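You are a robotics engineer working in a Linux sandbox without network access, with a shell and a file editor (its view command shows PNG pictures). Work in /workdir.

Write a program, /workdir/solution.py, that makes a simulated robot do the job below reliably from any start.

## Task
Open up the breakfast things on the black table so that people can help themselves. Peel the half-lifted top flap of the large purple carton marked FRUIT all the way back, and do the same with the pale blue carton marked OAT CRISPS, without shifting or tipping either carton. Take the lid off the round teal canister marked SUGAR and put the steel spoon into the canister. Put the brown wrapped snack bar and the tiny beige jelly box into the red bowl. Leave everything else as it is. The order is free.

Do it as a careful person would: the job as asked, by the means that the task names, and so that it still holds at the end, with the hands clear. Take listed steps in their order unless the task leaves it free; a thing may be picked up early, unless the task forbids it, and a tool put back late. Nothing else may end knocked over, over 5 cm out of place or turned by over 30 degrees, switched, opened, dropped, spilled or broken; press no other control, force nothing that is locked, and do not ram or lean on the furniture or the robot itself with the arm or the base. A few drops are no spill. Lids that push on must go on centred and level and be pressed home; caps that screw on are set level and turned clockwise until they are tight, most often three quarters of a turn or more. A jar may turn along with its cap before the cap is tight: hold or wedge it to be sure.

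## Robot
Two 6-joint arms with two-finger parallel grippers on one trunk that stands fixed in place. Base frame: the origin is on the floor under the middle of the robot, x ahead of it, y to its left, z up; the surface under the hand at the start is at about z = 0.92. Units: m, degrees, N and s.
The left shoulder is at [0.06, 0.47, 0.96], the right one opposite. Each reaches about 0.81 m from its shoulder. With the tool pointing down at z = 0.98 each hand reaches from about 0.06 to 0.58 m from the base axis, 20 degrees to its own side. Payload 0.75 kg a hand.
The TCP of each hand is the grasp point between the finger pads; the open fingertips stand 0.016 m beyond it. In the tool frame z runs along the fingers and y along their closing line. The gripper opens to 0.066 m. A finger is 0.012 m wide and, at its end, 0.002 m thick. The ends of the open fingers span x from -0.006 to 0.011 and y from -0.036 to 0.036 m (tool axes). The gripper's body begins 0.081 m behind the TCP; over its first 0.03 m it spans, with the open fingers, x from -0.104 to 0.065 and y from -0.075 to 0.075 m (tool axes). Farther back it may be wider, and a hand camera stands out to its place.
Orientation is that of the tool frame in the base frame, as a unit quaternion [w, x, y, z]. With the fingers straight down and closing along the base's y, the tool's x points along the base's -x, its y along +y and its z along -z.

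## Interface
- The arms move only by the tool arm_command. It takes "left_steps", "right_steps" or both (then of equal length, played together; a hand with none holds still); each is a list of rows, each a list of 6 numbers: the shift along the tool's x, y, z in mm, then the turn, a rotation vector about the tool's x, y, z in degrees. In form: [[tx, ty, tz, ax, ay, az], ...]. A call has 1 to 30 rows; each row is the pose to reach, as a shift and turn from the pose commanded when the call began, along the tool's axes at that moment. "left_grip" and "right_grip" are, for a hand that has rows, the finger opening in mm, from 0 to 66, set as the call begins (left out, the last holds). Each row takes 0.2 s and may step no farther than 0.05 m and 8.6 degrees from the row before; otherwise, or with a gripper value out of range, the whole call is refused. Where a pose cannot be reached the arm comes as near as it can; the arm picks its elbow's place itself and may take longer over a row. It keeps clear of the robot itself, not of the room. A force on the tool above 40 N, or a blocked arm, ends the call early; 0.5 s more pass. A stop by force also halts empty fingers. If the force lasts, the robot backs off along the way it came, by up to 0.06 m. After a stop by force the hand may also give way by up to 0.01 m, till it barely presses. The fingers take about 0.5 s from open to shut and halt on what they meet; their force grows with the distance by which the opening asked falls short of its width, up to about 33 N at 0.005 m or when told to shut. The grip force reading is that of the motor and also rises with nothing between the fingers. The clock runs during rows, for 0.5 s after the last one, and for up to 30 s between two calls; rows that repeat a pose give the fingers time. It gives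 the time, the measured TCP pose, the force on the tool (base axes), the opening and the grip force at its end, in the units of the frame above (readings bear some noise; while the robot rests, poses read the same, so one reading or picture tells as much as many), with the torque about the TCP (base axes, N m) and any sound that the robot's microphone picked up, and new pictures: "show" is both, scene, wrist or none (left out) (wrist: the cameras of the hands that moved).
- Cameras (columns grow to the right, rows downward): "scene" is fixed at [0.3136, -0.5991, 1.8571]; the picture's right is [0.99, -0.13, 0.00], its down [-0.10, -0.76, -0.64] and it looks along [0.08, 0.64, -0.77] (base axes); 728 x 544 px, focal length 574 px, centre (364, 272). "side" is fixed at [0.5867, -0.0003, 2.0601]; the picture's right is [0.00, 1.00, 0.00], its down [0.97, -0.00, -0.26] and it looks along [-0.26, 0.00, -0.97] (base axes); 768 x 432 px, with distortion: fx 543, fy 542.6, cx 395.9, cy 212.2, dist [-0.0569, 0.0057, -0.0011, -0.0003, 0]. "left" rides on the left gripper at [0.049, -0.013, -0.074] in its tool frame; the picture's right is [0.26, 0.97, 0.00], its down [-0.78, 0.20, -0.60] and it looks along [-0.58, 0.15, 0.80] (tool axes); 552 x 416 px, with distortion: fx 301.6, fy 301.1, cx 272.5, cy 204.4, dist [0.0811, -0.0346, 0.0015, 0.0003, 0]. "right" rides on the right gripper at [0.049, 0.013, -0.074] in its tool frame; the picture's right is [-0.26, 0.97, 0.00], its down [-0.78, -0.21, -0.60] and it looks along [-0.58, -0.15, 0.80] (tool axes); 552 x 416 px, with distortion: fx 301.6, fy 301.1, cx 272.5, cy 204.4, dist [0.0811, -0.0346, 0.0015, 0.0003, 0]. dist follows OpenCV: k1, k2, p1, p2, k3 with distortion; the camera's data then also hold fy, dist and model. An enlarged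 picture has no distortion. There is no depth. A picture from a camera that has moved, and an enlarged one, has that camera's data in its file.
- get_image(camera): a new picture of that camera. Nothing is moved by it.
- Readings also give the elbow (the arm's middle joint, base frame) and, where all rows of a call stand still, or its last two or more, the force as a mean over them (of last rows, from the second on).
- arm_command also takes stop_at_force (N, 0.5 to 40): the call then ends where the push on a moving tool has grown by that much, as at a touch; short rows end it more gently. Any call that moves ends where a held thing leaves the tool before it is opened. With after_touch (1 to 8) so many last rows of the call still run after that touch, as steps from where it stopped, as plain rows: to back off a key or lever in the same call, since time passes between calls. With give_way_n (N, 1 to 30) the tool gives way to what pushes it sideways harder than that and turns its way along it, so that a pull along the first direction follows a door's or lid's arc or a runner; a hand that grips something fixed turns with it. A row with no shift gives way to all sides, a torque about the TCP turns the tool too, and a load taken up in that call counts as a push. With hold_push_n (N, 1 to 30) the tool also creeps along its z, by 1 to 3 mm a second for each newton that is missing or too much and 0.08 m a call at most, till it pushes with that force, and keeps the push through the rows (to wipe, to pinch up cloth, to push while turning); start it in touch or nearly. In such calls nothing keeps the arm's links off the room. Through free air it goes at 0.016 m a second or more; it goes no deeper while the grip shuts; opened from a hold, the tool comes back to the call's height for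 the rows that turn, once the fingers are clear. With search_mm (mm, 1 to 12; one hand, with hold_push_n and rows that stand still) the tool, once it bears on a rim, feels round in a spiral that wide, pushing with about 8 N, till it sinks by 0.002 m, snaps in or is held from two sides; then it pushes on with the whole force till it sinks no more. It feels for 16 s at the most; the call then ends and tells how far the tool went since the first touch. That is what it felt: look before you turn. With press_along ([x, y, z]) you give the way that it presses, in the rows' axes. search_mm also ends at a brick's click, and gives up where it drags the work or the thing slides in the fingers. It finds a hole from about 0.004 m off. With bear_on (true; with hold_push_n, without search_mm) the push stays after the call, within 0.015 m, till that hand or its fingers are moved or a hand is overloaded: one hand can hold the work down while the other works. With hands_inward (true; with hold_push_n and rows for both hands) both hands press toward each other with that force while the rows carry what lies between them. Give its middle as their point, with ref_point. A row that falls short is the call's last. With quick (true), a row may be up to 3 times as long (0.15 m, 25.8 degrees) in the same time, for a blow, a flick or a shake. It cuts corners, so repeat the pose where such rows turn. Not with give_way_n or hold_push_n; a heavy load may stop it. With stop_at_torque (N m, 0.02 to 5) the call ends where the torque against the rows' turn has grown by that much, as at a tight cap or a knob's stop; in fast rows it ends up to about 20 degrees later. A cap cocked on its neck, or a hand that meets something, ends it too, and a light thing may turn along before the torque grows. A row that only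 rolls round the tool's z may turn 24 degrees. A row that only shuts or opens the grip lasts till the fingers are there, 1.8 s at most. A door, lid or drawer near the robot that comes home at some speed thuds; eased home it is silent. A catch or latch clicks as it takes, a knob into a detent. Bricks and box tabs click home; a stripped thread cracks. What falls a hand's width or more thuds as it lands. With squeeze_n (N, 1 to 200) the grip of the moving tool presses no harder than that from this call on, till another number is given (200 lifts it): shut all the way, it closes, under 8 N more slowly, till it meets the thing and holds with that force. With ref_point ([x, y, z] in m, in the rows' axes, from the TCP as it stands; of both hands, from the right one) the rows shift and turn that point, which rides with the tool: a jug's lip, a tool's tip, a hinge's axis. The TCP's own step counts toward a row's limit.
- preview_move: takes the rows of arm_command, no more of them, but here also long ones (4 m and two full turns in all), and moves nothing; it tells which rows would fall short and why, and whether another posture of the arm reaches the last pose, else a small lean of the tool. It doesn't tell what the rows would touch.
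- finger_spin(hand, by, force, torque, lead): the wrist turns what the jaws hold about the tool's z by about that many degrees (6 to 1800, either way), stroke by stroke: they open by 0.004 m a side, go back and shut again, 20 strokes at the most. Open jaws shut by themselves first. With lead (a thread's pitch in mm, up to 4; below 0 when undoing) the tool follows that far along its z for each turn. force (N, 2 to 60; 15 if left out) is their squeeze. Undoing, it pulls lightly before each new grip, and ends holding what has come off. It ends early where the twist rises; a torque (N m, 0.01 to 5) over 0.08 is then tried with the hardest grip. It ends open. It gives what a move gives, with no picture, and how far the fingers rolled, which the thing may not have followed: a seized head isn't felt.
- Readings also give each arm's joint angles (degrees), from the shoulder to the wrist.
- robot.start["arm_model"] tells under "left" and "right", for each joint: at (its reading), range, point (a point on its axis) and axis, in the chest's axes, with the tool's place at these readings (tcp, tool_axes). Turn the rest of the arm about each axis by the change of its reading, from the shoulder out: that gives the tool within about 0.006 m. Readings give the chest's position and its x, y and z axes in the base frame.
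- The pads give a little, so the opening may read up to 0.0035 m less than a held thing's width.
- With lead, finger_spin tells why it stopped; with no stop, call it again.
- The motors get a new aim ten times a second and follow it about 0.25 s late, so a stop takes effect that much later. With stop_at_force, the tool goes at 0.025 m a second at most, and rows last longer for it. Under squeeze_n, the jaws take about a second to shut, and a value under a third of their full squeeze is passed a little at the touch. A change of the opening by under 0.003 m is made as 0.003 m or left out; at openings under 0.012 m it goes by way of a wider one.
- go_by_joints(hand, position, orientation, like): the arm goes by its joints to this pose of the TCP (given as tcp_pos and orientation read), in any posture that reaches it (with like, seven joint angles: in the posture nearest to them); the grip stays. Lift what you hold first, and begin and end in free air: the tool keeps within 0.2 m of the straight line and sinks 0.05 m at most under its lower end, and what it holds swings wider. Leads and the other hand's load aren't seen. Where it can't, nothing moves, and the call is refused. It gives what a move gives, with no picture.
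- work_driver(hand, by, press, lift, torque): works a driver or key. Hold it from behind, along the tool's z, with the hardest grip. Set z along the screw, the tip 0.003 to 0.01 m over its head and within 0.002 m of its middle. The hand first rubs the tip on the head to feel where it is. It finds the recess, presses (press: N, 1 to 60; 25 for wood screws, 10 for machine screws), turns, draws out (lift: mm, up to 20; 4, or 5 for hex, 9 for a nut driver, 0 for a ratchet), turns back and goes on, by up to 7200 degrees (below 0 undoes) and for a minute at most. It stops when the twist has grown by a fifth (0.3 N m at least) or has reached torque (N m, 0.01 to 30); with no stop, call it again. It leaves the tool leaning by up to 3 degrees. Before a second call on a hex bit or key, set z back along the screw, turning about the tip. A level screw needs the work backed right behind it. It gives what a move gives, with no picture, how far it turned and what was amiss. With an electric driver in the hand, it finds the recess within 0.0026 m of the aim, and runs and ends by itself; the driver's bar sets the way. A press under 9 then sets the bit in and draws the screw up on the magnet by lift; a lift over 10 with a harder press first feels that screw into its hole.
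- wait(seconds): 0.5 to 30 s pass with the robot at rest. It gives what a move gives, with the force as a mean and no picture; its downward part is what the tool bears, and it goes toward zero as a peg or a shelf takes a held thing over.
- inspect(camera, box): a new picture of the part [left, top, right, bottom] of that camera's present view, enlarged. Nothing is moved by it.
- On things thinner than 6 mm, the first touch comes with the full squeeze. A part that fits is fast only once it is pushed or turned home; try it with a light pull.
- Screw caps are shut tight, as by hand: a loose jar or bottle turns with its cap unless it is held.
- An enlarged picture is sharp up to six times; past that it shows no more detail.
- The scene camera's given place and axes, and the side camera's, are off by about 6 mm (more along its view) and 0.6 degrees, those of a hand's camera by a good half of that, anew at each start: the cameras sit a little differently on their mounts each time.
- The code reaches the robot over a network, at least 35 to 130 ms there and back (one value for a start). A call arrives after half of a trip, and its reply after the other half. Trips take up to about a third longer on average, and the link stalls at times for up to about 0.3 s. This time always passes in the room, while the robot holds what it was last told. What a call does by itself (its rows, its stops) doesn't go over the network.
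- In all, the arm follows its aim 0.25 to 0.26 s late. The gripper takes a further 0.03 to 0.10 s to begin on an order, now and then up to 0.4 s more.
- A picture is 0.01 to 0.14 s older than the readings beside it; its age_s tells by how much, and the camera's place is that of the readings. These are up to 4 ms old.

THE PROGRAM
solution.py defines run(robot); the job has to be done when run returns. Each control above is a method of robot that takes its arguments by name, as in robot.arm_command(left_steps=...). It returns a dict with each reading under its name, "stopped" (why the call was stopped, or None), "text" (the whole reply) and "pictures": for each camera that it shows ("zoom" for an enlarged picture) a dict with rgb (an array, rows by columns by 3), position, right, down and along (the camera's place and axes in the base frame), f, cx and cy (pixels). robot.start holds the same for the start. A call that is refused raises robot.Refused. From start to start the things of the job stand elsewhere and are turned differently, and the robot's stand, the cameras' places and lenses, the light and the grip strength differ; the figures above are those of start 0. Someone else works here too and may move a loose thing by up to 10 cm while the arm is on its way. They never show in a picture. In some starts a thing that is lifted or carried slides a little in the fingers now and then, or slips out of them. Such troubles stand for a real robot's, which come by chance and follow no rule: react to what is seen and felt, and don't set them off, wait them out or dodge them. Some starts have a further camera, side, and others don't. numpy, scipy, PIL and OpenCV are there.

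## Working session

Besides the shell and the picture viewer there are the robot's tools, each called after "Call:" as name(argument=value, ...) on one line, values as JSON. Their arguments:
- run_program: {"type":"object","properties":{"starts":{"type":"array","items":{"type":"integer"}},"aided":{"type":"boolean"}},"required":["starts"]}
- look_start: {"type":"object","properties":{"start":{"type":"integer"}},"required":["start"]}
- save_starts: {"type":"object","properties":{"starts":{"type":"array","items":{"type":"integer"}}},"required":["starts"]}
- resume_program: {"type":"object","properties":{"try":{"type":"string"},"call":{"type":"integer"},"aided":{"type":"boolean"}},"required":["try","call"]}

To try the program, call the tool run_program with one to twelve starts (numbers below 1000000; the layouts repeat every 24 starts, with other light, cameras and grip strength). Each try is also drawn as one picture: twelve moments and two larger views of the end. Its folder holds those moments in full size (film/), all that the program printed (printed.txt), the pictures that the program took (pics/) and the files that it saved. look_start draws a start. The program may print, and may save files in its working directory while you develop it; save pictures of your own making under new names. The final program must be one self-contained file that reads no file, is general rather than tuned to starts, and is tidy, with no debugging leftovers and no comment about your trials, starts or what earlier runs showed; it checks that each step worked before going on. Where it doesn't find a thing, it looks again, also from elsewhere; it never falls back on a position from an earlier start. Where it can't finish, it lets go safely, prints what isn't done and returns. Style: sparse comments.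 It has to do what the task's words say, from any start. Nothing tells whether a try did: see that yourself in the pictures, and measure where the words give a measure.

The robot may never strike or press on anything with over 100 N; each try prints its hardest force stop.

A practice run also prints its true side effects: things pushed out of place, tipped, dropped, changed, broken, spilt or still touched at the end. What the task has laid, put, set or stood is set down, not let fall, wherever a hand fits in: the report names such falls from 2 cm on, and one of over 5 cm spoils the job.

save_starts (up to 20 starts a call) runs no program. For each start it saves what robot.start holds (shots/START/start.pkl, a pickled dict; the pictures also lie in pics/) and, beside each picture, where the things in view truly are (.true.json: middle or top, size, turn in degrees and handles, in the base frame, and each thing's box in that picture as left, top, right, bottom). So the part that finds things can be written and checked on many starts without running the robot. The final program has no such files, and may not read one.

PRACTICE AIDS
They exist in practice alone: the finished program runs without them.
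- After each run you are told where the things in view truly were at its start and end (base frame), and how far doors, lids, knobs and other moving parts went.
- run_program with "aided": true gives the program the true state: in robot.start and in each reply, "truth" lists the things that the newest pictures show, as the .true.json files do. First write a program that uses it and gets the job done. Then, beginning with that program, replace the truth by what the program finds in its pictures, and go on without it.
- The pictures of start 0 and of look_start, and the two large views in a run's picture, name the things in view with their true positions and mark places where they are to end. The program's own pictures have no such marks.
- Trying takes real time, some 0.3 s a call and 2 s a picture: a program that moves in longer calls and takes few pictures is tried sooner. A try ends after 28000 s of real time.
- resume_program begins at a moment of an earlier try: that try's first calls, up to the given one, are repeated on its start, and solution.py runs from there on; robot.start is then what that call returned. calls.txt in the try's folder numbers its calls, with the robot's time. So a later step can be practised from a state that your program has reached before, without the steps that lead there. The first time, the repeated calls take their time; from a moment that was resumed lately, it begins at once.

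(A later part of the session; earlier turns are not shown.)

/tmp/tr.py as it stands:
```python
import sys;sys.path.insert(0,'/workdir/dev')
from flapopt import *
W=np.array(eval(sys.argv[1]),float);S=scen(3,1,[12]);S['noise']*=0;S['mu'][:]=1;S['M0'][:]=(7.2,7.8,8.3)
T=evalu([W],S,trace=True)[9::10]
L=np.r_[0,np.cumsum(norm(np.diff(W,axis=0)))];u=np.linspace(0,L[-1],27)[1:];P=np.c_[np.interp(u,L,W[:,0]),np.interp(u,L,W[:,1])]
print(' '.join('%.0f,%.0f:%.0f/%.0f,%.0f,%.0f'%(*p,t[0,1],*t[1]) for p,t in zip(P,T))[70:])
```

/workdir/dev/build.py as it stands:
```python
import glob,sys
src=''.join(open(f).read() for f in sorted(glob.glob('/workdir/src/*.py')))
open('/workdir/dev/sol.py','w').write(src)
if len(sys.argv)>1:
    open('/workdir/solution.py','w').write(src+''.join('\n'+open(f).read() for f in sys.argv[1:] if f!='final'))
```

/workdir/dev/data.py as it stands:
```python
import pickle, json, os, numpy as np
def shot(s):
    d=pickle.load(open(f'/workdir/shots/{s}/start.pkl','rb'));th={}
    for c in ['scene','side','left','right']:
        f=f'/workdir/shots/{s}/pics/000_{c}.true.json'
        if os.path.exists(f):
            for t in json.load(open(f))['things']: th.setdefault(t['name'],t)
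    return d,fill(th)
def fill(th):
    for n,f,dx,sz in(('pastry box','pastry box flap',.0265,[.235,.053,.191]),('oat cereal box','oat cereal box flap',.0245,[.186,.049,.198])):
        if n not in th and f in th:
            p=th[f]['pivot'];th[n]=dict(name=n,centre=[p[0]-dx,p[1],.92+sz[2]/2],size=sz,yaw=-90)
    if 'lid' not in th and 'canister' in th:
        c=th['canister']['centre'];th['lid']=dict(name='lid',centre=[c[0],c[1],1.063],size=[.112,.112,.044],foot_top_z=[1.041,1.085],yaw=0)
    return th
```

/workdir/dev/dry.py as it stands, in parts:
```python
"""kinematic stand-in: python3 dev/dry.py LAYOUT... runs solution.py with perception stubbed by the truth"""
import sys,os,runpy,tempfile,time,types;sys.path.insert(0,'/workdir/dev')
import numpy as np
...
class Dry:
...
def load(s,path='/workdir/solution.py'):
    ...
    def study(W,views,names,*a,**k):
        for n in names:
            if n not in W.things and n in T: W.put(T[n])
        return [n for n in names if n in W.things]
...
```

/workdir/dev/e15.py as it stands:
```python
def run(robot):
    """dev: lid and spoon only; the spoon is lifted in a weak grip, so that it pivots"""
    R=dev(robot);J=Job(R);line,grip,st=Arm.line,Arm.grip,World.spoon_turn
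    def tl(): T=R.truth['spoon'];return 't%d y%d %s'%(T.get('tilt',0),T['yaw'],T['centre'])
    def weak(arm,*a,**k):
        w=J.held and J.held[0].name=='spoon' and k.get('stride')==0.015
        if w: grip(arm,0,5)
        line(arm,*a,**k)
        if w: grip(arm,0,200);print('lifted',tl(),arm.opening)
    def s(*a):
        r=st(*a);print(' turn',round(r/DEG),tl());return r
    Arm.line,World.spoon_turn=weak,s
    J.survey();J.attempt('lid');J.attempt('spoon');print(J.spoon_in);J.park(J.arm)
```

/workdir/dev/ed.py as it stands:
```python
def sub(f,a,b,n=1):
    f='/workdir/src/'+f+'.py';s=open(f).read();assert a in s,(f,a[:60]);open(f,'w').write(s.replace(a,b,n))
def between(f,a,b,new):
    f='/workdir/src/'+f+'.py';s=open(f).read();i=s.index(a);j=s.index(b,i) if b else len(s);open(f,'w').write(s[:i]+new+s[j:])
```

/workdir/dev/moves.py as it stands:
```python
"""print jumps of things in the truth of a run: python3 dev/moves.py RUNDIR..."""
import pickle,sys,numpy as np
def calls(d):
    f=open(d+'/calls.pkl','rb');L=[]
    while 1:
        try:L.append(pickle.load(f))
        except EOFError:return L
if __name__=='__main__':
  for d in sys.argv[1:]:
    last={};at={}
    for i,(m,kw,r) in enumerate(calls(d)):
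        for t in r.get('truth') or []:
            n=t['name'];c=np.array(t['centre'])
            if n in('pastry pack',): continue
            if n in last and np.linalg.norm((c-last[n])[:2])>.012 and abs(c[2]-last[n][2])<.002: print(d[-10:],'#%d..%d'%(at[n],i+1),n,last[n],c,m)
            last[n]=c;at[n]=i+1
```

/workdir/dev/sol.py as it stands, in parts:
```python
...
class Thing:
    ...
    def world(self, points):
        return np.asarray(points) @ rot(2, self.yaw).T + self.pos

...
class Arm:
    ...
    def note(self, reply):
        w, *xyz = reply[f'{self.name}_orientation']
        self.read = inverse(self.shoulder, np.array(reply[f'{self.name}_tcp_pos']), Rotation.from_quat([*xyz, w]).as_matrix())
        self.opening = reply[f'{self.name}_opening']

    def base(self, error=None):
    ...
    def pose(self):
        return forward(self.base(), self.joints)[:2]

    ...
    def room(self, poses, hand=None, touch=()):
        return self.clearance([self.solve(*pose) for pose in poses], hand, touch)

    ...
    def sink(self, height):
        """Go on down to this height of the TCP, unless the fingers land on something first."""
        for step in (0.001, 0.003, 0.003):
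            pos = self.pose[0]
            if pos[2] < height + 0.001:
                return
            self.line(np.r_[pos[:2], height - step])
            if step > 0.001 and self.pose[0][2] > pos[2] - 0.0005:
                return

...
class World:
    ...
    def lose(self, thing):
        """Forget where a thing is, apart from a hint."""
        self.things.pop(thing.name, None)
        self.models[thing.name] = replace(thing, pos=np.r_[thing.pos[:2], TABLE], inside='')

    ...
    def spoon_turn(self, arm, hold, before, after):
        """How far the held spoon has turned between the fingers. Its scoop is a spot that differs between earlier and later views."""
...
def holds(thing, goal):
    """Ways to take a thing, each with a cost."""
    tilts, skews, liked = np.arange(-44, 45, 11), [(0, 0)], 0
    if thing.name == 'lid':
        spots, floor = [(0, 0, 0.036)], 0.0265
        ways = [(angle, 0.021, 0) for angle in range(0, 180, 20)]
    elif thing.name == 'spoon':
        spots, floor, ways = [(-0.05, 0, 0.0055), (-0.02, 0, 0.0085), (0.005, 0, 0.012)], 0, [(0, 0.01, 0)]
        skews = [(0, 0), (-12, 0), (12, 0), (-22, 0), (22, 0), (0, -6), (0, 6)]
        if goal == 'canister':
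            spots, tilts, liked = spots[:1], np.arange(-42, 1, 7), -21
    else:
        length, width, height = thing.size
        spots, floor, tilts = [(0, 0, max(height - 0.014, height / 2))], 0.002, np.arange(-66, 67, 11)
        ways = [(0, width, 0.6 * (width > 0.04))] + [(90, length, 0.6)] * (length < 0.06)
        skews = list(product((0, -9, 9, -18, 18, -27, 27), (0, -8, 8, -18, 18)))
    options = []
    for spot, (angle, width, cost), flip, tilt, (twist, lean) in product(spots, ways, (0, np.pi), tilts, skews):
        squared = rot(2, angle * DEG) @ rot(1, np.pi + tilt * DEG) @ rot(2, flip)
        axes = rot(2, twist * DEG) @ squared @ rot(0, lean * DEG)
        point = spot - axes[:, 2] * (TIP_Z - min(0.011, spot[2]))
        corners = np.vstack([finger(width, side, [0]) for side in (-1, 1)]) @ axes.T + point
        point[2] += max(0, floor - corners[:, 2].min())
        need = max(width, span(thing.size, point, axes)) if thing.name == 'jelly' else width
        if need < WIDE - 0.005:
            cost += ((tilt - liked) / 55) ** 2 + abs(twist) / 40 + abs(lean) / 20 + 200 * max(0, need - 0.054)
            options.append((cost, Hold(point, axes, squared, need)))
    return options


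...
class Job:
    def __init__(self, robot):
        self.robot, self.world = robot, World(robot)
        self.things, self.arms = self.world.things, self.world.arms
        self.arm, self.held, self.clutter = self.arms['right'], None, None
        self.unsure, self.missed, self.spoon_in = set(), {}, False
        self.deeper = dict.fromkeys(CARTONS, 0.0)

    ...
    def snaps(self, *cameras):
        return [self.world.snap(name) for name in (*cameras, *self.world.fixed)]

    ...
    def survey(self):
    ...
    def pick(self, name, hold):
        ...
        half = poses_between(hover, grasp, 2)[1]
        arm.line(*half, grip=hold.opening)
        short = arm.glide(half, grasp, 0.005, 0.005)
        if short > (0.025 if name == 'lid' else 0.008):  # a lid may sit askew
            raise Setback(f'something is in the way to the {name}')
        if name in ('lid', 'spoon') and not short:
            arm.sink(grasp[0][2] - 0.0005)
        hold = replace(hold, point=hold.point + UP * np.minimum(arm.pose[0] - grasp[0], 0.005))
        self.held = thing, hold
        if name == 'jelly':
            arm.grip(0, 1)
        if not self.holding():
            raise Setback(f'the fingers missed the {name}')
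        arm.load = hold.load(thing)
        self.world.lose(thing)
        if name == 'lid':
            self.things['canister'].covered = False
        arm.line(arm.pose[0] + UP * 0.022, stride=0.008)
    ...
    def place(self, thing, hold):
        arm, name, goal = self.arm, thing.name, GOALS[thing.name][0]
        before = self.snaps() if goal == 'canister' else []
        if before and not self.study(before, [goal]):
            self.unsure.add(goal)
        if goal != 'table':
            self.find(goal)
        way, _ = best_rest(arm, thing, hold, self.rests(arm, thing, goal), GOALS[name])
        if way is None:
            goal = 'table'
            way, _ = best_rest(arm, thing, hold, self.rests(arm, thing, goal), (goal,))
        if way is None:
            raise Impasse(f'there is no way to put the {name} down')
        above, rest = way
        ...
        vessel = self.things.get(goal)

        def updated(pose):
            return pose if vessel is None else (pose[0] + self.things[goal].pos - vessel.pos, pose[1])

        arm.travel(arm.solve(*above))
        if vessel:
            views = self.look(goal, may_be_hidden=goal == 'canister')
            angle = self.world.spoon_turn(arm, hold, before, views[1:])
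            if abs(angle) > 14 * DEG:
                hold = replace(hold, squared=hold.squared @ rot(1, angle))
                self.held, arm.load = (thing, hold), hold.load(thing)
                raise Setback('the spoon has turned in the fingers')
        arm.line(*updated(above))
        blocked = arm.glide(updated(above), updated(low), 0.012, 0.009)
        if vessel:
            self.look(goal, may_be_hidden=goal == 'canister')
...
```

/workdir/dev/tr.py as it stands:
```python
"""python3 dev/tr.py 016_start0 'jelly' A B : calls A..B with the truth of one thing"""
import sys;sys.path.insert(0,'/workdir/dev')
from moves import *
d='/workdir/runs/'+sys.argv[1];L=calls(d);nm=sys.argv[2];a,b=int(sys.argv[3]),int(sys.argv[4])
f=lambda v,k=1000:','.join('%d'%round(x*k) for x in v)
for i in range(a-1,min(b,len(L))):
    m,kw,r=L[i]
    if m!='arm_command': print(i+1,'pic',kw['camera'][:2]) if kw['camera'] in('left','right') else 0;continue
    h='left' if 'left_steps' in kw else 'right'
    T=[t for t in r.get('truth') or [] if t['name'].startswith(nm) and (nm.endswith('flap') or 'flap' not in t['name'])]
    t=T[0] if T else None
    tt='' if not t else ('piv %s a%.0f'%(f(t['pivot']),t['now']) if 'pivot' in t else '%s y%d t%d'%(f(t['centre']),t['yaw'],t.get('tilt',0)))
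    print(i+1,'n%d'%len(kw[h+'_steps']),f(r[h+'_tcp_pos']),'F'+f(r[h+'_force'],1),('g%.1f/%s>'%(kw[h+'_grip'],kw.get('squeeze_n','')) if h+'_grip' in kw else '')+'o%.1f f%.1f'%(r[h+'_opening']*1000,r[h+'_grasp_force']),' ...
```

```bash
cd /workdir && cat > /tmp/e.py <<'E'
import sys;sys.path.insert(0,'/workdir/dev')
from ed import *
sub('i_job','''        before = self.snaps() if goal == 'canister' else []
        if before and not self.study(before, [goal]):
            self.unsure.add(goal)
''','''        if goal == 'canister':
            views = self.snaps()
            self.backdrop = self.backdrop or views
            if not self.study(views, [goal]):
                self.unsure.add(goal)
''')
sub('i_job',"self.world.spoon_turn(arm, hold, before, views[1:])","self.world.spoon_turn(arm, hold, self.backdrop, views[1:])")
sub('i_job',"        self.held = thing, hold\n","        self.held, self.backdrop = (thing, hold), []\n")
sub('i_job',"self.arm, self.held, self.clutter = self.arms['right'], None, None","self.arm, self.held, self.clutter, self.backdrop = self.arms['right'], None, None, []")
sub('f_arm',"        self.opening = reply[f'{self.name}_opening']\n","        self.opening, self.push = reply[f'{self.name}_opening'], reply[f'{self.name}_force'][2]\n")
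sub('f_arm',"if step > 0.001 and self.pose[0][2] > pos[2] - 0.0005:","if (step > 0.001 or self.push > 10.5) and self.pose[0][2] > pos[2] - 0.0005:")
E
python3 /tmp/e.py && python3 dev/build.py final && OMP_NUM_THREADS=1 python3 dev/dry.py 2>&1 | awk '{print $NF}' | sort | uniq -c
sed -i "s/J.attempt('spoon');print/J.attempt('spoon');J.spoon_in or (setattr(Arm,'line',line),J.attempt('spoon'));print/" dev/e15.py; python3 dev/build.py dev/rec.py dev/e15.py
```

```text
     24 done.
```

Call:
run_program(starts=[110,14,10,19], aided=true)

```text
start 110: the program ran to its end; ended at 195 s after 150 calls; force stops 0; side effects: pastry box flap was not taken as far as it goes; oat box flap was not taken as far as it goes; picture: runs/033_start110/film.png
truly, at the start (base frame, m): pastry box flap middle [0.602, 0.103, 1.13], turned to 39.6 degrees (shut 0.0, open 170.0); oat cereal box flap middle [0.602, -0.147, 1.135], turned to 39.8 degrees (shut 0.0, open 170.0); canister middle [0.425, 0.034, 0.987], turned -165.0 degrees; spoon middle [0.458, 0.192, 0.929], turned -40.0 degrees; snack bar middle [0.437, -0.284, 0.931], turned 100.0 degrees; bowl middle [0.44, -0.117, 0.946], turned -90.0 degrees; jelly box middle [0.505, -0.362, 0.945], turned 65.0 degrees; sponge middle [0.62, -0.545, 0.936]; raisin box middle [0.397, -0.838, 0.987], turned 0.0 degrees; camera power brick middle [0.645, 0.335, 0.935], turned -90.0 degrees; camera mains cord middle [0.466, 0.424, 0.761]; right table drawer middle [0.475, -0.63, 0.781], slid to 0.0 (shut 0.0, open 0.33)
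truly, at the end (base frame, m): pastry box flap middle [0.602, 0.103, 1.13], turned to 39.6 degrees (shut 0.0, open 170.0); oat cereal box flap middle [0.602, -0.147, 1.135], turned to 39.8 degrees (shut 0.0, open 170.0); canister middle [0.424, 0.034, 0.987], turned -165.0 degrees; spoon middle [0.413, 0.06, 1.01], turned -58.0 degrees; snack bar middle [0.437, -0.284, 0.931], turned 100.0 degrees; bowl middle [0.44, -0.117, 0.946], turned -90.0 degrees; jelly box middle [0.505, -0.362, 0.945], turned 65.0 degrees; lid middle [0.438, 0.334, 0.942], turned -142.0 degrees; sponge middle [0.62, -0.545, 0.936]; raisin box middle [0.397, -0.838, 0.987], turned 0.0 degrees; camera power brick middle [0.645, 0.335, 0.935], turned -90.0 degrees; camera mains cord middle [0.466, 0.424, 0.761]; right table drawer middle [0.475, -0.63, 0.781], slid to 0.0 (shut 0.0, open 0.33)
truly, parts that move: pastry box flap turns from 0 (shut) to 170 (open) degrees: 39.6 at the start, 39.6 to 39.6 on the way, 39.6 at the end; oat cereal box flap turns from 0 (shut) to 170 (open) degrees: 39.8 at the start, 39.8 to 39.8 on the way, 39.8 at the end; right table drawer slides from 0 (shut) to 330 (open) mm: 0 at the start, 0 to 0 on the way, 0 at the end; left table drawer slides from 0 (shut) to 330 (open) mm: 0 at the start, 0 to 0 on the way, 0 at the end
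lifted t33 y-40 [0.446, 0.2, 0.971] 0.0102
 turn -36 t118 y-44 [0.444, 0.022, 1.182]
Setback: the spoon has turned in the fingers
 turn 0 t91 y-90 [0.415, 0.058, 1.171]
True

start 14: the program ran to its end; ended at 236 s after 185 calls; force stops 0; side effects: pastry box flap was not taken as far as it goes; oat box flap was not taken as far as it goes; picture: runs/033_start14/film.png
truly, at the start (base frame, m): pastry box flap middle [0.602, 0.103, 1.13], turned to 39.6 degrees (shut 0.0, open 170.0); oat cereal box flap middle [0.602, -0.147, 1.135], turned to 39.8 degrees (shut 0.0, open 170.0); canister middle [0.425, 0.034, 0.987], turned -165.0 degrees; spoon middle [0.458, 0.192, 0.929], turned -40.0 degrees; snack bar middle [0.437, -0.284, 0.931], turned 100.0 degrees; bowl middle [0.44, -0.117, 0.946], turned -90.0 degrees; jelly box middle [0.505, -0.362, 0.945], turned 65.0 degrees; sponge middle [0.62, -0.545, 0.936]; raisin box middle [0.397, -0.838, 0.987], turned 0.0 degrees; camera power brick middle [0.645, 0.335, 0.935], turned -90.0 degrees; camera mains cord middle [0.466, 0.424, 0.761]; right table drawer middle [0.475, -0.63, 0.781], slid to 0.0 (shut 0.0, open 0.33)
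truly, at the end (base frame, m): pastry box flap middle [0.602, 0.103, 1.13], turned to 39.6 degrees (shut 0.0, open 170.0); oat cereal box flap middle [0.602, -0.147, 1.135], turned to 39.8 degrees (shut 0.0, open 170.0); canister middle [0.425, 0.034, 0.987], turned -165.0 degrees; spoon middle [0.459, 0.195, 0.929], turned -39.0 degrees; snack bar middle [0.437, -0.284, 0.931], turned 100.0 degrees; bowl middle [0.44, -0.117, 0.946], turned -90.0 degrees; jelly box middle [0.505, -0.362, 0.945], turned 65.0 degrees; lid middle [0.439, 0.335, 0.942], turned -145.0 degrees; sponge middle [0.62, -0.545, 0.936]; raisin box middle [0.397, -0.838, 0.987], turned 0.0 degrees; camera power brick middle [0.645, 0.335, 0.935], turned -90.0 degrees; camera mains cord middle [0.466, 0.424, 0.761]; right table drawer middle [0.475, -0.63, 0.781], slid to 0.0 (shut 0.0, open 0.33)
truly, parts that move: pastry box flap turns from 0 (shut) to 170 (open) degrees: 39.6 at the start, 39.6 to 39.6 on the way, 39.6 at the end; oat cereal box flap turns from 0 (shut) to 170 (open) degrees: 39.8 at the start, 39.8 to 39.8 on the way, 39.8 at the end; right table drawer slides from 0 (shut) to 330 (open) mm: 0 at the start, 0 to 0 on the way, 0 at the end; left table drawer slides from 0 (shut) to 330 (open) mm: 0 at the start, 0 to 0 on the way, 0 at the end
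lifted t33 y-40 [0.448, 0.202, 0.97] 0.0106
 turn -52 t136 y-45 [0.458, 0.012, 1.19]
Setback: the spoon has turned in the fingers
Setback: there is no way to put the spoon down
 turn -44 t130 y-45 [0.451, 0.016, 1.189]
Setback: the spoon has turned in the fingers
Setback: there is no way to put the spoon down
False

start 10: the program ran to its end; ended at 353 s after 254 calls; force stops 0; side effects: pastry box flap was not taken as far as it goes; oat box flap was not taken as far as it goes; picture: runs/033_start10/film.png
truly, at the start (base frame, m): pastry box flap middle [0.552, 0.099, 1.13], turned to 39.6 degrees (shut 0.0, open 170.0); oat cereal box flap middle [0.552, -0.151, 1.135], turned to 39.8 degrees (shut 0.0, open 170.0); canister middle [0.362, 0.041, 0.987], turned 130.0 degrees; spoon middle [0.342, 0.276, 0.929], turned 158.0 degrees; snack bar middle [0.378, -0.337, 0.931], turned -118.0 degrees; bowl middle [0.362, -0.144, 0.946], turned 98.0 degrees; jelly box middle [0.6, -0.306, 0.945], turned -18.0 degrees; raisin box middle [0.347, -0.688, 0.987], turned 0.0 degrees; can of soup middle [0.478, -0.69, 0.975], turned -70.0 degrees; sponge middle [0.57, -0.395, 0.936]; shortbread box middle [0.583, -0.575, 0.957], turned -87.0 degrees; camera power brick middle [0.595, 0.485, 0.935], turned -90.0 degrees; rice cake box middle [0.365, -0.816, 1.005], turned -96.0 degrees; right table drawer middle [0.425, -0.48, 0.781], slid to 0.0 (shut 0.0, open 0.33); pastry pack middle [0.539, 0.153, 0.994], turned -90.0 degrees; camera mains cord middle [0.416, 0.574, 0.761]
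truly, at the end (base frame, m): pastry box flap middle [0.552, 0.099, 1.13], turned to 39.6 degrees (shut 0.0, open 170.0); oat cereal box flap middle [0.552, -0.151, 1.135], turned to 39.8 degrees (shut 0.0, open 170.0); canister middle [0.356, 0.038, 0.987], turned 133.0 degrees; spoon middle [0.354, 0.062, 1.012], turned -58.0 degrees; snack bar middle [0.378, -0.337, 0.931], turned -118.0 degrees; bowl middle [0.362, -0.144, 0.946], turned 98.0 degrees; jelly box middle [0.6, -0.306, 0.945], turned -18.0 degrees; raisin box middle [0.347, -0.688, 0.987], turned 0.0 degrees; lid middle [0.479, 0.358, 0.942], turned 170.0 degrees; can of soup middle [0.478, -0.69, 0.975], turned -70.0 degrees; sponge middle [0.57, -0.395, 0.936]; shortbread box middle [0.583, -0.575, 0.957], turned -87.0 degrees; camera power brick middle [0.595, 0.485, 0.935], turned -90.0 degrees; rice cake box middle [0.365, -0.816, 1.005], turned -96.0 degrees; right table drawer middle [0.425, -0.48, 0.781], slid to 0.0 (shut 0.0, open 0.33); pastry pack middle [0.539, 0.153, 0.994], turned -90.0 degrees
truly, parts that move: pastry box flap turns from 0 (shut) to 170 (open) degrees: 39.6 at the start, 39.6 to 39.6 on the way, 39.6 at the end; oat cereal box flap turns from 0 (shut) to 170 (open) degrees: 39.8 at the start, 39.8 to 39.8 on the way, 39.8 at the end; right table drawer slides from 0 (shut) to 330 (open) mm: 0 at the start, 0 to 0 on the way, 0 at the end; left table drawer slides from 0 (shut) to 330 (open) mm: 0 at the start, 0 to 0 on the way, 0 at the end
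lifted t91 y161 [0.357, 0.268, 0.97] 0.0015
 turn -56 t98 y-46 [0.387, 0.012, 1.189]
Setback: the spoon has turned in the fingers
Setback: there is no way to put the spoon down
Setback: the left arm stopped in row 4 (left hand): the held thing left the tool; the commanded pose is now the measured one
 turn -40 t98 y-45 [0.373, 0.021, 1.182]
Setback: the spoon has turned in the fingers
 turn 0 t98 y17 [0.35, 0.07, 1.174]
True

start 19: the program ran to its end; ended at 175 s after 146 calls; force stops 0; side effects: pastry box flap was not taken as far as it goes; oat box flap was not taken as far as it goes; picture: runs/033_start19/film.png
truly, at the start (base frame, m): pastry box flap middle [0.552, 0.14, 1.13], turned to 39.6 degrees (shut 0.0, open 170.0); oat cereal box flap middle [0.552, -0.11, 1.135], turned to 39.8 degrees (shut 0.0, open 170.0); canister middle [0.367, 0.075, 0.987], turned 75.0 degrees; spoon middle [0.446, 0.327, 0.929], turned 162.0 degrees; snack bar middle [0.425, -0.322, 0.931], turned -159.0 degrees; bowl middle [0.39, -0.08, 0.946], turned -90.0 degrees; jelly box middle [0.46, -0.2, 0.945], turned -119.0 degrees; raisin box middle [0.347, -0.588, 0.987], turned 0.0 degrees; can of soup middle [0.478, -0.59, 0.975], turned -70.0 degrees; rice cake box middle [0.365, -0.716, 1.005], turned -96.0 degrees; shortbread box middle [0.583, -0.475, 0.957], turned -87.0 degrees; camera power brick middle [0.595, 0.585, 0.935], turned -90.0 degrees; can of vegetables middle [0.52, -0.725, 0.961], turned -90.0 degrees; sponge middle [0.57, -0.295, 0.936]; pastry pack middle [0.539, 0.194, 0.994], turned -90.0 degrees; right table drawer middle [0.425, -0.38, 0.781], slid to 0.0 (shut 0.0, open 0.33)
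truly, at the end (base frame, m): pastry box flap middle [0.552, 0.14, 1.13], turned to 39.6 degrees (shut 0.0, open 170.0); oat cereal box flap middle [0.552, -0.11, 1.135], turned to 39.8 degrees (shut 0.0, open 170.0); canister middle [0.366, 0.074, 0.987], turned 75.0 degrees; spoon middle [0.379, 0.06, 1.008], turned 132.0 degrees; snack bar middle [0.425, -0.322, 0.931], turned -159.0 degrees; bowl middle [0.39, -0.08, 0.946], turned -90.0 degrees; jelly box middle [0.46, -0.2, 0.945], turned -119.0 degrees; raisin box middle [0.347, -0.588, 0.987], turned 0.0 degrees; can of soup middle [0.478, -0.59, 0.975], turned -70.0 degrees; rice cake box middle [0.365, -0.716, 1.005], turned -96.0 degrees; lid middle [0.499, 0.439, 0.942], turned 135.0 degrees; shortbread box middle [0.583, -0.475, 0.957], turned -87.0 degrees; camera power brick middle [0.595, 0.585, 0.935], turned -90.0 degrees; can of vegetables middle [0.52, -0.725, 0.961], turned -90.0 degrees; sponge middle [0.57, -0.295, 0.936]; pastry pack middle [0.539, 0.194, 0.994], turned -90.0 degrees
truly, parts that move: pastry box flap turns from 0 (shut) to 170 (open) degrees: 39.6 at the start, 39.6 to 39.6 on the way, 39.6 at the end; oat cereal box flap turns from 0 (shut) to 170 (open) degrees: 39.8 at the start, 39.8 to 39.8 on the way, 39.8 at the end; right table drawer slides from 0 (shut) to 330 (open) mm: 0 at the start, 0 to 0 on the way, 0 at the end; left table drawer slides from 0 (shut) to 330 (open) mm: 0 at the start, 0 to 0 on the way, 0 at the end
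lifted t33 y174 [0.449, 0.316, 0.972] 0.01
 turn 32 t119 y1 [0.383, 0.073, 1.178]
Setback: the spoon has turned in the fingers
 turn 0 t87 y129 [0.359, 0.081, 1.173]
True
```

```bash
cd /workdir && OMP_NUM_THREADS=1 python3 dev/tr.py 033_start14 spoon 150 172 | grep -v pic; echo; OMP_NUM_THREADS=1 python3 dev/tr.py 033_start14 spoon 86 100 | grep -v pic; echo;  OMP_NUM_THREADS=1 python3 dev/tr.py 033_start10 spoon 196 222 | grep -v pic
```

```text
150 n4 419,229,949 F1,0,7 o38.0 f0.0 | 459,194,929 y-40 t4 
151 n4 419,229,946 F1,-2,8 o38.0 f0.1 | 459,194,929 y-40 t4 
152 n4 419,229,940 F2,-2,6 o38.0 f0.1 | 459,194,929 y-40 t4 
153 n5 419,229,939 F-6,2,3 g0.0/200>o10.4 f20.2 | 459,194,929 y-40 t4 
154 n5 420,229,960 F2,-1,-10 o10.4 f19.9 | 460,193,940 y-40 t11 
155 n5 412,234,1010 F2,-2,-9 o10.6 f20.0 | 449,204,969 y-39 t32 
158 n18 365,200,1431 F2,-1,-6 o10.6 f20.2 | 408,146,1426 y-56 t76 
159 n4 323,223,1504 F3,-1,0 o10.6 f20.3 | 365,168,1511 y-57 t91 
160 n17 424,58,1230 F0,-1,6 o10.6 f20.0 | 451,16,1190 y-45 t130 
164 n5 423,57,1228 F0,2,5 g0.0/200>o10.6 f20.0 | 451,15,1188 y-45 t130 
167 n5 423,57,1228 F0,2,4 g0.0/200>o10.6 f19.6 | 451,15,1188 y-45 t129 
168 n18 446,162,1081 F-3,0,2 o10.6 f20.3 | 469,119,1034 y-67 t69 
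169 n13 413,234,1013 F0,-1,5 o10.6 f19.9 | 448,204,971 y-40 t34 
170 n3 414,234,1010 F0,0,7 o10.4 f20.2 | 450,203,968 y-40 t32 
171 n4 415,234,1003 F1,-1,6 o10.4 f19.5 | 452,202,965 y-40 t29 
172 n3 415,234,997 F1,0,7 o10.4 f20.1 | 453,201,961 y-40 t26 

86 n2 418,229,946 F2,1,7 o38.0 f0.1 | 458,192,929 y-40 t0 
87 n3 418,228,941 F3,0,7 o38.0 f0.1 | 458,192,929 y-40 t0 
88 n2 417,228,938 F2,0,8 o38.2 f0.3 | 458,192,929 y-40 t0 
89 n5 418,228,938 F-3,2,6 g0.0/200>o10.6 f19.8 | 458,192,929 y-40 t1 
90 n5 418,226,959 F2,0,-10 o10.6 f20.0 | 459,190,943 y-40 t6 
91 n5 418,226,963 F3,-1,-7 g0.0/5>o10.9 f6.1 | 459,190,942 y-40 t11 
92 n5 411,233,1010 F2,-2,-9 o11.0 f6.3 | 449,202,969 y-40 t32 
93 n5 411,233,1012 F0,0,-9 g0.0/200>o10.6 f19.5 | 448,202,970 y-40 t33 
96 n18 362,197,1431 F2,0,-8 o10.6 f19.8 | 404,141,1426 y-58 t75 
97 n5 322,220,1504 F2,1,-8 o10.6 f20.0 | 362,164,1510 y-60 t89 
98 n17 426,58,1227 F0,-1,6 o10.6 f20.3 | 458,12,1190 y-45 t136 

196 n5 398,275,957 F-2,1,-10 o1.5 f23.3 | 340,283,955 y165 t87 
197 n7 410,274,1006 F-18,9,-8 o1.5 f23.1 | 352,284,999 y165 t88 
200 n19 404,224,1253 F2,0,-9 o1.5 f22.8 | 415,174,1225 y-84 t64 
201 n11 330,253,1426 F2,-2,-1 o1.5 f23.0 | 373,214,1434 y-46 t90 
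202 n19 355,104,1310 F1,-1,9 o1.5 f23.1 | 405,90,1274 y-17 t151 
203 n10 345,41,1234 F1,-2,8 o1.5 f22.8 | 373,21,1183 y-45 t98 
207 n5 345,41,1233 F1,0,6 g0.0/200>o1.5 f23.0 | 373,20,1181 y-44 t98 
210 n8 350,67,1234 F-15,18,-23 o1.5 f23.4 | 350,70,1174 y17 t98 
214 n3 352,65,1235 F-15,19,-23 o1.5 f22.9 | 353,68,1175 y17 t98 
215 n4 351,66,1221 F16,-20,20 o1.5 f23.4 | 353,67,1162 y12 t98 
216 n3 351,65,1211 F14,-18,18 o1.5 f23.3 | 353,66,1152 y8 t98 
217 n4 350,65,1199 F14,-18,16 o1.5 f23.0 | 353,64,1141 y-2 t98 
218 n3 350,63,1188 F13,-18,14 o1.5 f23.6 | 353,63,1128 y-17 t98 
219 n3 348,65,1176 F12,-16,13 o1.5 f23.2 | 351,63,1117 y-22 t98 
220 n3 347,64,1164 F13,-17,11 o1.5 f23.4 | 352,61,1105 y-29 t98 
221 n3 348,64,1153 F13,-17,10 o1.5 f23.1 | 354,60,1095 y-31 t98 
222 n3 348,62,1141 F11,-15,9 o1.5 f22.6 | 354,57,1083 y-35 t98 
```

```bash
cd /workdir && python3 dev/t_pivot.py '02[1-9]_*' '033*' | awk '{print $1,$3,$4,$6,$8,$9,$10,$11}' | sort -k2 | column -t | head -50; cat dev/dry.py | head -70
```

```text
"""kinematic stand-in: python3 dev/dry.py LAYOUT... runs solution.py with perception stubbed by the truth"""
import sys,os,runpy,tempfile,time,types;sys.path.insert(0,'/workdir/dev')
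import numpy as np
from data import shot
from scipy.spatial.transform import Rotation
class Dry:
    class Refused(Exception): pass
    def __init__(s,st,G):
        s.start=st;s.G=G;s.r={k:v for k,v in st.items()};s.n=0;s.pinching=0;s.rows=0;s.pics=0;s.width=lambda h,g:g if g else .02
    def get_image(s,camera): s.pics+=1;return dict(pictures={camera:s.start['pictures'][camera]})
    def arm_command(s,**kw):
        s.n+=1;r=dict(s.r,stopped=None,text='')
        for h in('left','right'):
            if h+'_steps' not in kw: continue
            rows=np.array(kw[h+'_steps']);assert 1<=len(rows)<=30,len(rows);s.rows+=len(rows)
            P=np.vstack([[0,0,0],rows[:,:3]]);Q=Rotation.from_rotvec(np.vstack([[0,0,0],rows[:,3:]]),degrees=True)
            assert np.linalg.norm(np.diff(P,axis=0),axis=1).max()<=50 and np.degrees((Q[:-1].inv()*Q[1:]).magnitude()).max()<=8.6,'row too long'
            w,*v=r[h+'_orientation'];R=Rotation.from_quat([*v,w]);r[h+'_tcp_pos']=r[h+'_tcp_pos']+R.apply(P[-1])/1000
            q=(R*Q[-1]).as_quat();r[h+'_orientation']=[q[3],*q[:3]]
            if h+'_grip' in kw: r[h+'_opening']=s.width(h,kw[h+'_grip']/1000);r[h+'_grasp_force']=5*(kw[h+'_grip']<26 or (kw[h+'_grip']<52 and s.pinching))
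        s.r=r;return r
def load(s,path='/workdir/solution.py'):
    m=types.ModuleType('sol_');sys.modules['sol_']=m;exec(compile(open(path).read(),path,'exec'),m.__dict__);G=m.__dict__
    import wv
    st,th=shot(s);T={n:G['Thing'](**vars(t)) for n,t in wv.true_things(th).items()}
    for m_ in os.environ.get('MOVE','').split():
        n_,x_,y_,a_=m_.split(',');T[n_].pos[:2]=float(x_),float(y_);T[n_].yaw=float(a_)*np.pi/180
    def study(W,views,names,*a,**k):
        for n in names:
            if n not in W.things and n in T: W.put(T[n])
        return [n for n in names if n in W.things]
    G['World'].study=study;G['World'].shows_handle=lambda *a:True;G['Arm'].find_lens=lambda *a:None
    def clutter(W,views,radius):
        P=G['table_grid'](.01,.15);b=th['camera power brick']['centre']
        return P,1.*((P[...,0]<b[0]-.335+radius)|(P[...,1]>b[1]+.085-radius)|((P[...,0]>b[0]-.07-radius)&(P[...,1]>b[1]-.03-radius)))
    G['World'].clutter=clutter
    R=Dry(st,G);G['Arm'].lag=lambda a,way:np.zeros(6)
    return G,R,T
def one(s):
    import io,contextlib,traceback
    G,R,T=load(s);t0=time.time();f=io.StringIO()
    with contextlib.redirect_stdout(f):
        try: G['run'](R)
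        except Exception: print(traceback.format_exc()[-700:])
    return 'L%d calls %d rows %d pics %d t%.0f %s'%(s,R.n,R.rows,R.pics,time.time()-t0,f.getvalue().strip())
if __name__=='__main__':
    os.chdir(tempfile.mkdtemp())
    from multiprocessing import Pool
    for o in Pool(2).imap(one,[int(a) for a in sys.argv[1:]] or range(24)): print(o,flush=True)bash: column: command not found
```

```bash
cd /workdir && python3 dev/t_pivot.py '02[1-9]_*' '033*' | awk '{print $1,$3,$4,$6,$8,$9,$10,$11}' | sort -k2 | head -50
cat > /tmp/e.py <<'E'
import sys;sys.path.insert(0,'/workdir/dev')
from ed import *
sub('h_plan',"[(-0.05, 0, 0.0055), (-0.02, 0, 0.0085), (0.005, 0, 0.012)], 0,","[(-0.045, 0, 0.006), (-0.025, 0, 0.008), (-0.012, 0, 0.01), (0.005, 0, 0.012)], 0,")
sub('h_plan',"spots, tilts, liked = spots[:1], np.arange(-42, 1, 7), -21","spots, tilts, liked = spots[:3], np.arange(-42, 1, 7), -21")
sub('h_plan',"abs(lean) / 20 + 200 * max(0, need - 0.054)","abs(lean) / 20 + 200 * max(0, need - 0.054) + 25 * abs(spot[0])")
E
python3 /tmp/e.py; cat > dev/t_hold.py <<'E'
"""chosen spoon holds for all layouts, and up to which pivot the insertion is still possible"""
import sys;sys.path.insert(0,'/workdir/dev')
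from dry import *
def one(s):
    G,R,T=load(s);J=G['Job'](R);J.survey();D=G['DEG'];J.things['canister'].covered=False;J.arm=J.arms['left']
    for n in('oat','fruit'): J.things[n].flap=170*D
    sp=J.things['spoon'];rests=G['rests_in_canister'](J.things['canister']);t0=time.time()
    for arm in J.arms.values():
        h=G['best_hold'](arm,sp,rests,('canister',))
        if h: break
    else: return 'L%d none'%s
    t=time.time()-t0;J.world.lose(sp);ok=''
    sign=1 if h.squared[0,0]<0 else -1
    for a in range(0,91,10):
        h2=G['replace'](h,squared=h.squared@G['rot'](1,sign*a*D));assert a==0 or abs(h2.squared[0,2])>abs(h.squared[0,2]) or a>60
        w,c=G['best_rest'](arm,sp,h2,rests,('canister',));ok+=' %4.1f'%c
    return 'L%2d %s x%.0f tilt%.0f tw%.0f t%.1f |%s'%(s,arm.name[0],h.point[0]*1e3,np.arcsin(h.squared[0,2])/D,G['norm'](G['turn_vector'](h.axes.T@h.squared))/D,t,ok)
from multiprocessing import Pool
for o in Pool(2).imap(one,range(24)): print(o,flush=True)
E
python3 dev/build.py final; OMP_NUM_THREADS=1 python3 dev/t_hold.py
```

```text
033_start14 f20 o10.4 tilt14 tw-1 21/t11 70/t32 492/t76
033_start14 f20 o10.6 tilt14 tw-1 20/t6 24/t11 71/t32
022_start17 f22 o10.3 tilt24 tw-2 21/t0 70/t0 316/t82
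024_start82 f23 o1.6 tilt17 tw-4 18/t87 66/t88 370/t98
022_start44 f23 o10.1 tilt15 tw-0 21/t0 71/t1 355/t86
033_start10 f23 o10.2 tilt17 tw2 21/t86 23/t88 72/t91
033_start10 f23 o10.5 tilt19 tw-3 S11/t14 11/t14 11/t14
021_start11 f24 o10.0 tilt27 tw1 20/t1 66/t1 125/t1
022_start23 f24 o10.1 tilt35 tw2 22/t1 64/t2 122/t2
029_start108 f27 o9.9 tilt20 tw2 23/t10 69/t31 265/t107
023_start57 f28 o10.2 tilt-4 tw-3 21/t5 72/t5 234/t5
023_start55 f31 o10.3 tilt42 tw-5 20/t4 60/t5 190/t10
022_start24 f31 o9.8 tilt22 tw1 20/t13 68/t13 245/t22
021_start13 f32 o10.1 tilt-3 tw0 22/t1 75/t1 237/t1
022_start18 f32 o9.8 tilt22 tw-0 21/t1 69/t1 271/t69
021_start16 f33 o10.0 tilt1 tw-0 23/t1 74/t1 355/t86
033_start19 f33 o10.0 tilt1 tw-3 23/t3 25/t12 71/t33
022_start19 f33 o10.0 tilt1 tw-3 24/t1 71/t1 135/t1
033_start110 f33 o10.0 tilt14 tw-1 20/t0 23/t11 72/t33
029_start110 f33 o10.0 tilt14 tw-2 21/t0 69/t0 497/t79
021_start12 f33 o10.0 tilt19 tw1 22/t0 69/t0 268/t71
022_start25 f33 o10.1 tilt23 tw3 23/t7 71/t8 319/t87
021_start15 f33 o10.1 tilt7 tw0 22/t1 72/t1 134/t1
029_start110 f33 o10.2 tilt14 tw-1 20/t2 71/t1 491/t80
029_start110 f33 o10.2 tilt14 tw-1 20/t4 71/t6 492/t81
029_start110 f33 o10.3 tilt14 tw-1 20/t1 S71/t0 71/t0
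023_start62 f33 o10.3 tilt21 tw-1 19/t1 70/t1 202/t1
023_start53 f33 o10.3 tilt4 tw-3 23/t0 71/t0 396/t50
024_start75 f33 o9.5 tilt18 tw-1 22/t17 67/t18 284/t66
024_start75 f33 o9.5 tilt19 tw3 0/t14 23/t14 69/t19
024_start75 f33 o9.7 tilt19 tw3 0/t10 S22/t17 22/t17
023_start52 f33 o9.7 tilt22 tw-0 19/t1 70/t1 129/t1
023_start54 f33 o9.8 tilt24 tw-3 21/t2 70/t2 266/t66
021_start21 f33 o9.9 tilt17 tw-3 24/t3 71/t3 134/t4
022_start27 f33 o9.9 tilt20 tw2 21/t2 69/t2 129/t2
023_start50 f33 o9.9 tilt21 tw-2 20/t3 69/t3 128/t3
024_start72 f33 o9.9 tilt22 tw1 23/t13 70/t13 354/t88
023_start49 f33 o9.9 tilt22 tw4 23/t5 70/t5 316/t78multiprocessing.pool.RemoteTraceback: 
"""
Traceback (most recent call last):
  File "/workdir/dev/t_hold.py", line 15, in one
    h2=G['replace'](h,squared=h.squared@G['rot'](1,sign*a*D));assert a==0 or abs(h2.squared[0,2])>abs(h.squared[0,2]) or a>60
                                                                     ^^^^^^^^^^^^^^^^^^^^^^^^^^^^^^^^^^^^^^^^^^^^^^^^^^^^^^^^
AssertionError
"""

The above exception was the direct cause of the following exception:

Traceback (most recent call last):
  File "/workdir/dev/t_hold.py", line 19, in <module>
    for o in Pool(2).imap(one,range(24)): print(o,flush=True)
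             ~~~~~~~~~~~~^^^^^^^^^^^^^^^
AssertionError
```

```bash
cd /workdir && sed -i 's/sign=1 if h.squared\[0,0\]<0 else -1/sign=1 if h.squared[0,0]>0 else -1/; s/;assert a==0 or.*a>60//' dev/t_hold.py && OMP_NUM_THREADS=1 python3 dev/t_hold.py
```

```text
L 0 l x-15 tilt28 tw12 t16.2 |  0.4  0.3  0.3  0.4  0.4  0.5  inf  inf  inf  0.8
L 1 l x-15 tilt35 tw0 t13.8 |  0.3  0.3  0.4  0.4  0.4  inf  inf  1.0  0.8  0.7
L 2 l x-15 tilt35 tw0 t11.4 |  0.3  0.3  0.4  0.4  1.3  inf  inf  inf  inf  0.8
L 3 l x-15 tilt35 tw0 t8.5 |  0.3  0.3  0.4  0.4  1.3  inf  inf  inf  inf  0.8
L 4 l x-16 tilt42 tw0 t4.4 |  0.1  0.2  0.3  0.3  inf  inf  inf  1.0  0.9  0.8
L 5 l x-14 tilt21 tw6 t15.2 |  0.6  0.3  0.5  inf  inf  inf  inf  inf  inf  inf
L 6 l x-15 tilt35 tw0 t8.6 |  0.3  0.4  0.4  1.1  inf  inf  inf  inf  inf  inf
L 7 l x-30 tilt42 tw22 t5.1 |  0.3  0.3  inf  inf  inf  inf  inf  inf  inf  1.1
L 8 l x-15 tilt28 tw6 t14.6 |  0.4  0.6  inf  inf  inf  inf  inf  inf  inf  inf
L 9 l x-27 tilt14 tw12 t7.7 |  0.5  0.5  0.4  0.4  0.4  0.4  inf  inf  inf  inf
L10 l x-15 tilt35 tw12 t16.1 |  0.3  0.4  0.4  1.3  inf  inf  inf  inf  inf  inf
L11 l x-15 tilt28 tw12 t17.0 |  0.4  0.5  inf  inf  inf  inf  inf  inf  inf  inf
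L12 l x-15 tilt35 tw0 t12.2 |  0.3  0.3  0.4  1.1  inf  inf  inf  inf  inf  inf
L13 l x-14 tilt21 tw6 t15.4 |  0.6  0.3  0.3  0.4  0.4  0.4  inf  inf  inf  inf
L14 l x-15 tilt28 tw0 t4.3 |  0.4  0.4  0.4  inf  inf  inf  inf  inf  inf  inf
L15 l x-14 tilt21 tw0 t19.8 |  0.6  0.3  0.3  0.4  0.4  0.4  inf  inf  inf  inf
L16 l x-15 tilt35 tw22 t15.5 |  0.3  0.4  inf  inf  inf  inf  inf  inf  inf  inf
L17 l x-15 tilt35 tw0 t10.2 |  0.3  0.4  0.6  1.3  inf  inf  inf  inf  inf  inf
L18 l x-16 tilt42 tw0 t9.6 |  0.1  0.3  inf  inf  inf  inf  inf  inf  inf  0.8
L19 l x-27 tilt14 tw12 t10.1 |  0.5  0.5  0.4  0.4  0.4  0.7  inf  inf  inf  inf
L20 l x-15 tilt35 tw0 t11.0 |  0.3  0.3  0.4  1.1  inf  inf  inf  inf  inf  inf
L21 l x-15 tilt28 tw12 t13.8 |  0.4  0.3  0.3  0.4  1.3  inf  inf  inf  inf  inf
L22 l x-15 tilt28 tw6 t23.5 |  0.4  0.2  0.4  0.4  1.3  inf  inf  inf  inf  inf
L23 l x-15 tilt35 tw12 t10.6 |  0.3  0.4  0.5  1.3  inf  inf  inf  inf  inf  inf
```

```bash
cd /workdir && cat > /tmp/e.py <<'E'
import sys;sys.path.insert(0,'/workdir/dev')
from ed import *
sub('h_plan',"[(-0.045, 0, 0.006), (-0.025, 0, 0.008), (-0.012, 0, 0.01), (0.005, 0, 0.012)], 0,","[(-0.042, 0, 0.0065), (-0.02, 0, 0.0085), (0.005, 0, 0.012)], 0,")
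sub('h_plan',"spots, tilts, liked = spots[:3], np.arange(-42, 1, 7), -21","spots, tilts, liked = spots[:2], np.arange(-42, 1, 7), -25")
sub('h_plan',"+ 25 * abs(spot[0])","+ 30 * abs(spot[0])")
E
python3 /tmp/e.py; python3 dev/build.py final
python3 - <<'E'
s=open('/workdir/dev/t_hold.py').read()
s=s.replace("    sign=1","    w,c=G['best_rest'](arm,sp,h,rests,('canister',));gaps=[arm.room(G['poses_between'](*w,6),G['hand_balls'](o),('table',))*1e3 for o in(.008,.022,.036)]\n    sign=1")
s=s.replace("t%.1f |%s'%(","t%.1f |%s gaps %s pitch%.0f'%(").replace(",t,ok)",",t,ok,np.round(gaps),np.arcsin(-w[1][1][2,2])/D)").replace("range(0,91,10)","range(0,61,10)")
open('/workdir/dev/t_hold.py','w').write(s)
E
OMP_NUM_THREADS=1 python3 dev/t_hold.py
```

```text
L 0 l x-23 tilt28 tw12 t10.0 |  0.4  0.3  0.4  0.4  0.4  0.9  1.3 gaps [9. 7. 4.] pitch70multiprocessing.pool.RemoteTraceback: 
"""
Traceback (most recent call last):
  File "/workdir/dev/t_hold.py", line 18, in one
    return 'L%2d %s x%.0f tilt%.0f tw%.0f t%.1f |%s gaps %s pitch%.0f'%(s,arm.name[0],h.point[0]*1e3,np.arcsin(h.squared[0,2])/D,G['norm'](G['turn_vector'](h.axes.T@h.squared))/D,t,ok,np.round(gaps),np.arcsin(-w[1][1][2,2])/D)
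                                                                                                                                                                                                                  ~^^^
TypeError: 'NoneType' object is not subscriptable
"""

The above exception was the direct cause of the following exception:

Traceback (most recent call last):
  File "/workdir/dev/t_hold.py", line 20, in <module>
    for o in Pool(2).imap(one,range(24)): print(o,flush=True)
             ~~~~~~~~~~~~^^^^^^^^^^^^^^^
TypeError: 'NoneType' object is not subscriptable
```

```bash
cd /workdir && sed -i "s/w,c=G\['best_rest'\](arm,sp,h2/_,c=G['best_rest'](arm,sp,h2/" dev/t_hold.py && OMP_NUM_THREADS=1 python3 dev/t_hold.py
```

```text
L 0 l x-23 tilt28 tw12 t9.9 |  0.4  0.3  0.4  0.4  0.4  0.9  1.3 gaps [9. 7. 4.] pitch54
L 1 l x-24 tilt35 tw0 t2.7 |  0.2  0.2  0.3  0.3  0.3  1.3  inf gaps [11. 11.  7.] pitch61
L 2 l x-24 tilt35 tw0 t2.4 |  0.2  0.2  0.3  0.4  inf  inf  inf gaps [11. 11.  7.] pitch61
L 3 l x-24 tilt35 tw0 t3.3 |  0.2  0.2  0.3  0.3  inf  inf  inf gaps [11. 11.  7.] pitch61
L 4 l x-24 tilt35 tw0 t1.5 |  0.2  0.2  0.3  0.3  0.7  1.3  inf gaps [11. 11.  7.] pitch61
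L 5 l x-23 tilt21 tw6 t7.4 |  0.4  0.4  0.4  inf  inf  inf  inf gaps [9. 7. 4.] pitch47
L 6 l x-24 tilt35 tw0 t3.4 |  0.2  0.3  0.4  inf  inf  inf  inf gaps [11. 11.  7.] pitch61
L 7 l x-25 tilt42 tw22 t2.0 |  0.3  0.3  inf  inf  inf  inf  inf gaps [17. 13.  8.] pitch60
L 8 l x-23 tilt21 tw6 t7.0 |  0.4  0.5  inf  inf  inf  inf  inf gaps [9. 7. 4.] pitch47
L 9 l x-22 tilt14 tw12 t3.2 |  0.6  0.4  0.4  0.3  0.4  0.4  inf gaps [6. 2. 2.] pitch40
L10 l x-23 tilt28 tw12 t9.2 |  0.4  0.3  0.3  0.8  inf  inf  inf gaps [9. 7. 4.] pitch54
L11 l x-24 tilt35 tw12 t8.5 |  0.3  0.6  inf  inf  inf  inf  inf gaps [17. 14.  9.] pitch53
L12 l x-24 tilt35 tw0 t2.4 |  0.2  0.2  0.3  inf  inf  inf  inf gaps [11. 11.  7.] pitch61
L13 l x-22 tilt14 tw0 t7.0 |  0.6  0.4  0.3  0.3  0.4  0.4  inf gaps [6. 2. 2.] pitch40
L14 l x-24 tilt35 tw0 t2.4 |  0.3  0.4  inf  inf  inf  inf  inf gaps [17. 14.  9.] pitch53
L15 l x-23 tilt21 tw0 t9.3 |  0.4  0.4  0.3  0.4  0.4  0.4  inf gaps [9. 7. 4.] pitch47
L16 l x-24 tilt28 tw6 t8.0 |  0.4  0.3  0.4  inf  inf  inf  inf gaps [3. 3. 3.] pitch54
L17 l x-24 tilt35 tw0 t2.0 |  0.2  0.3  inf  inf  inf  inf  inf gaps [11. 11.  7.] pitch61
L18 l x-24 tilt35 tw0 t2.8 |  0.2  0.3  0.3  inf  inf  inf  inf gaps [11. 11.  7.] pitch61
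L19 l x-22 tilt14 tw12 t4.8 |  0.6  0.4  0.4  0.3  0.4  0.8  inf gaps [6. 2. 2.] pitch40
L20 l x-24 tilt35 tw0 t7.7 |  0.2  0.3  0.3  inf  inf  inf  inf gaps [11. 11.  7.] pitch61
L21 l x-23 tilt21 tw12 t8.7 |  0.4  0.4  0.3  0.4  0.4  inf  inf gaps [8. 7. 4.] pitch47
L22 l x-24 tilt35 tw12 t13.3 |  0.2  0.3  0.3  inf  inf  inf  inf gaps [10. 10.  7.] pitch61
L23 l x-24 tilt35 tw12 t4.5 |  0.2  0.3  inf  inf  inf  inf  inf gaps [10. 10.  7.] pitch61
```

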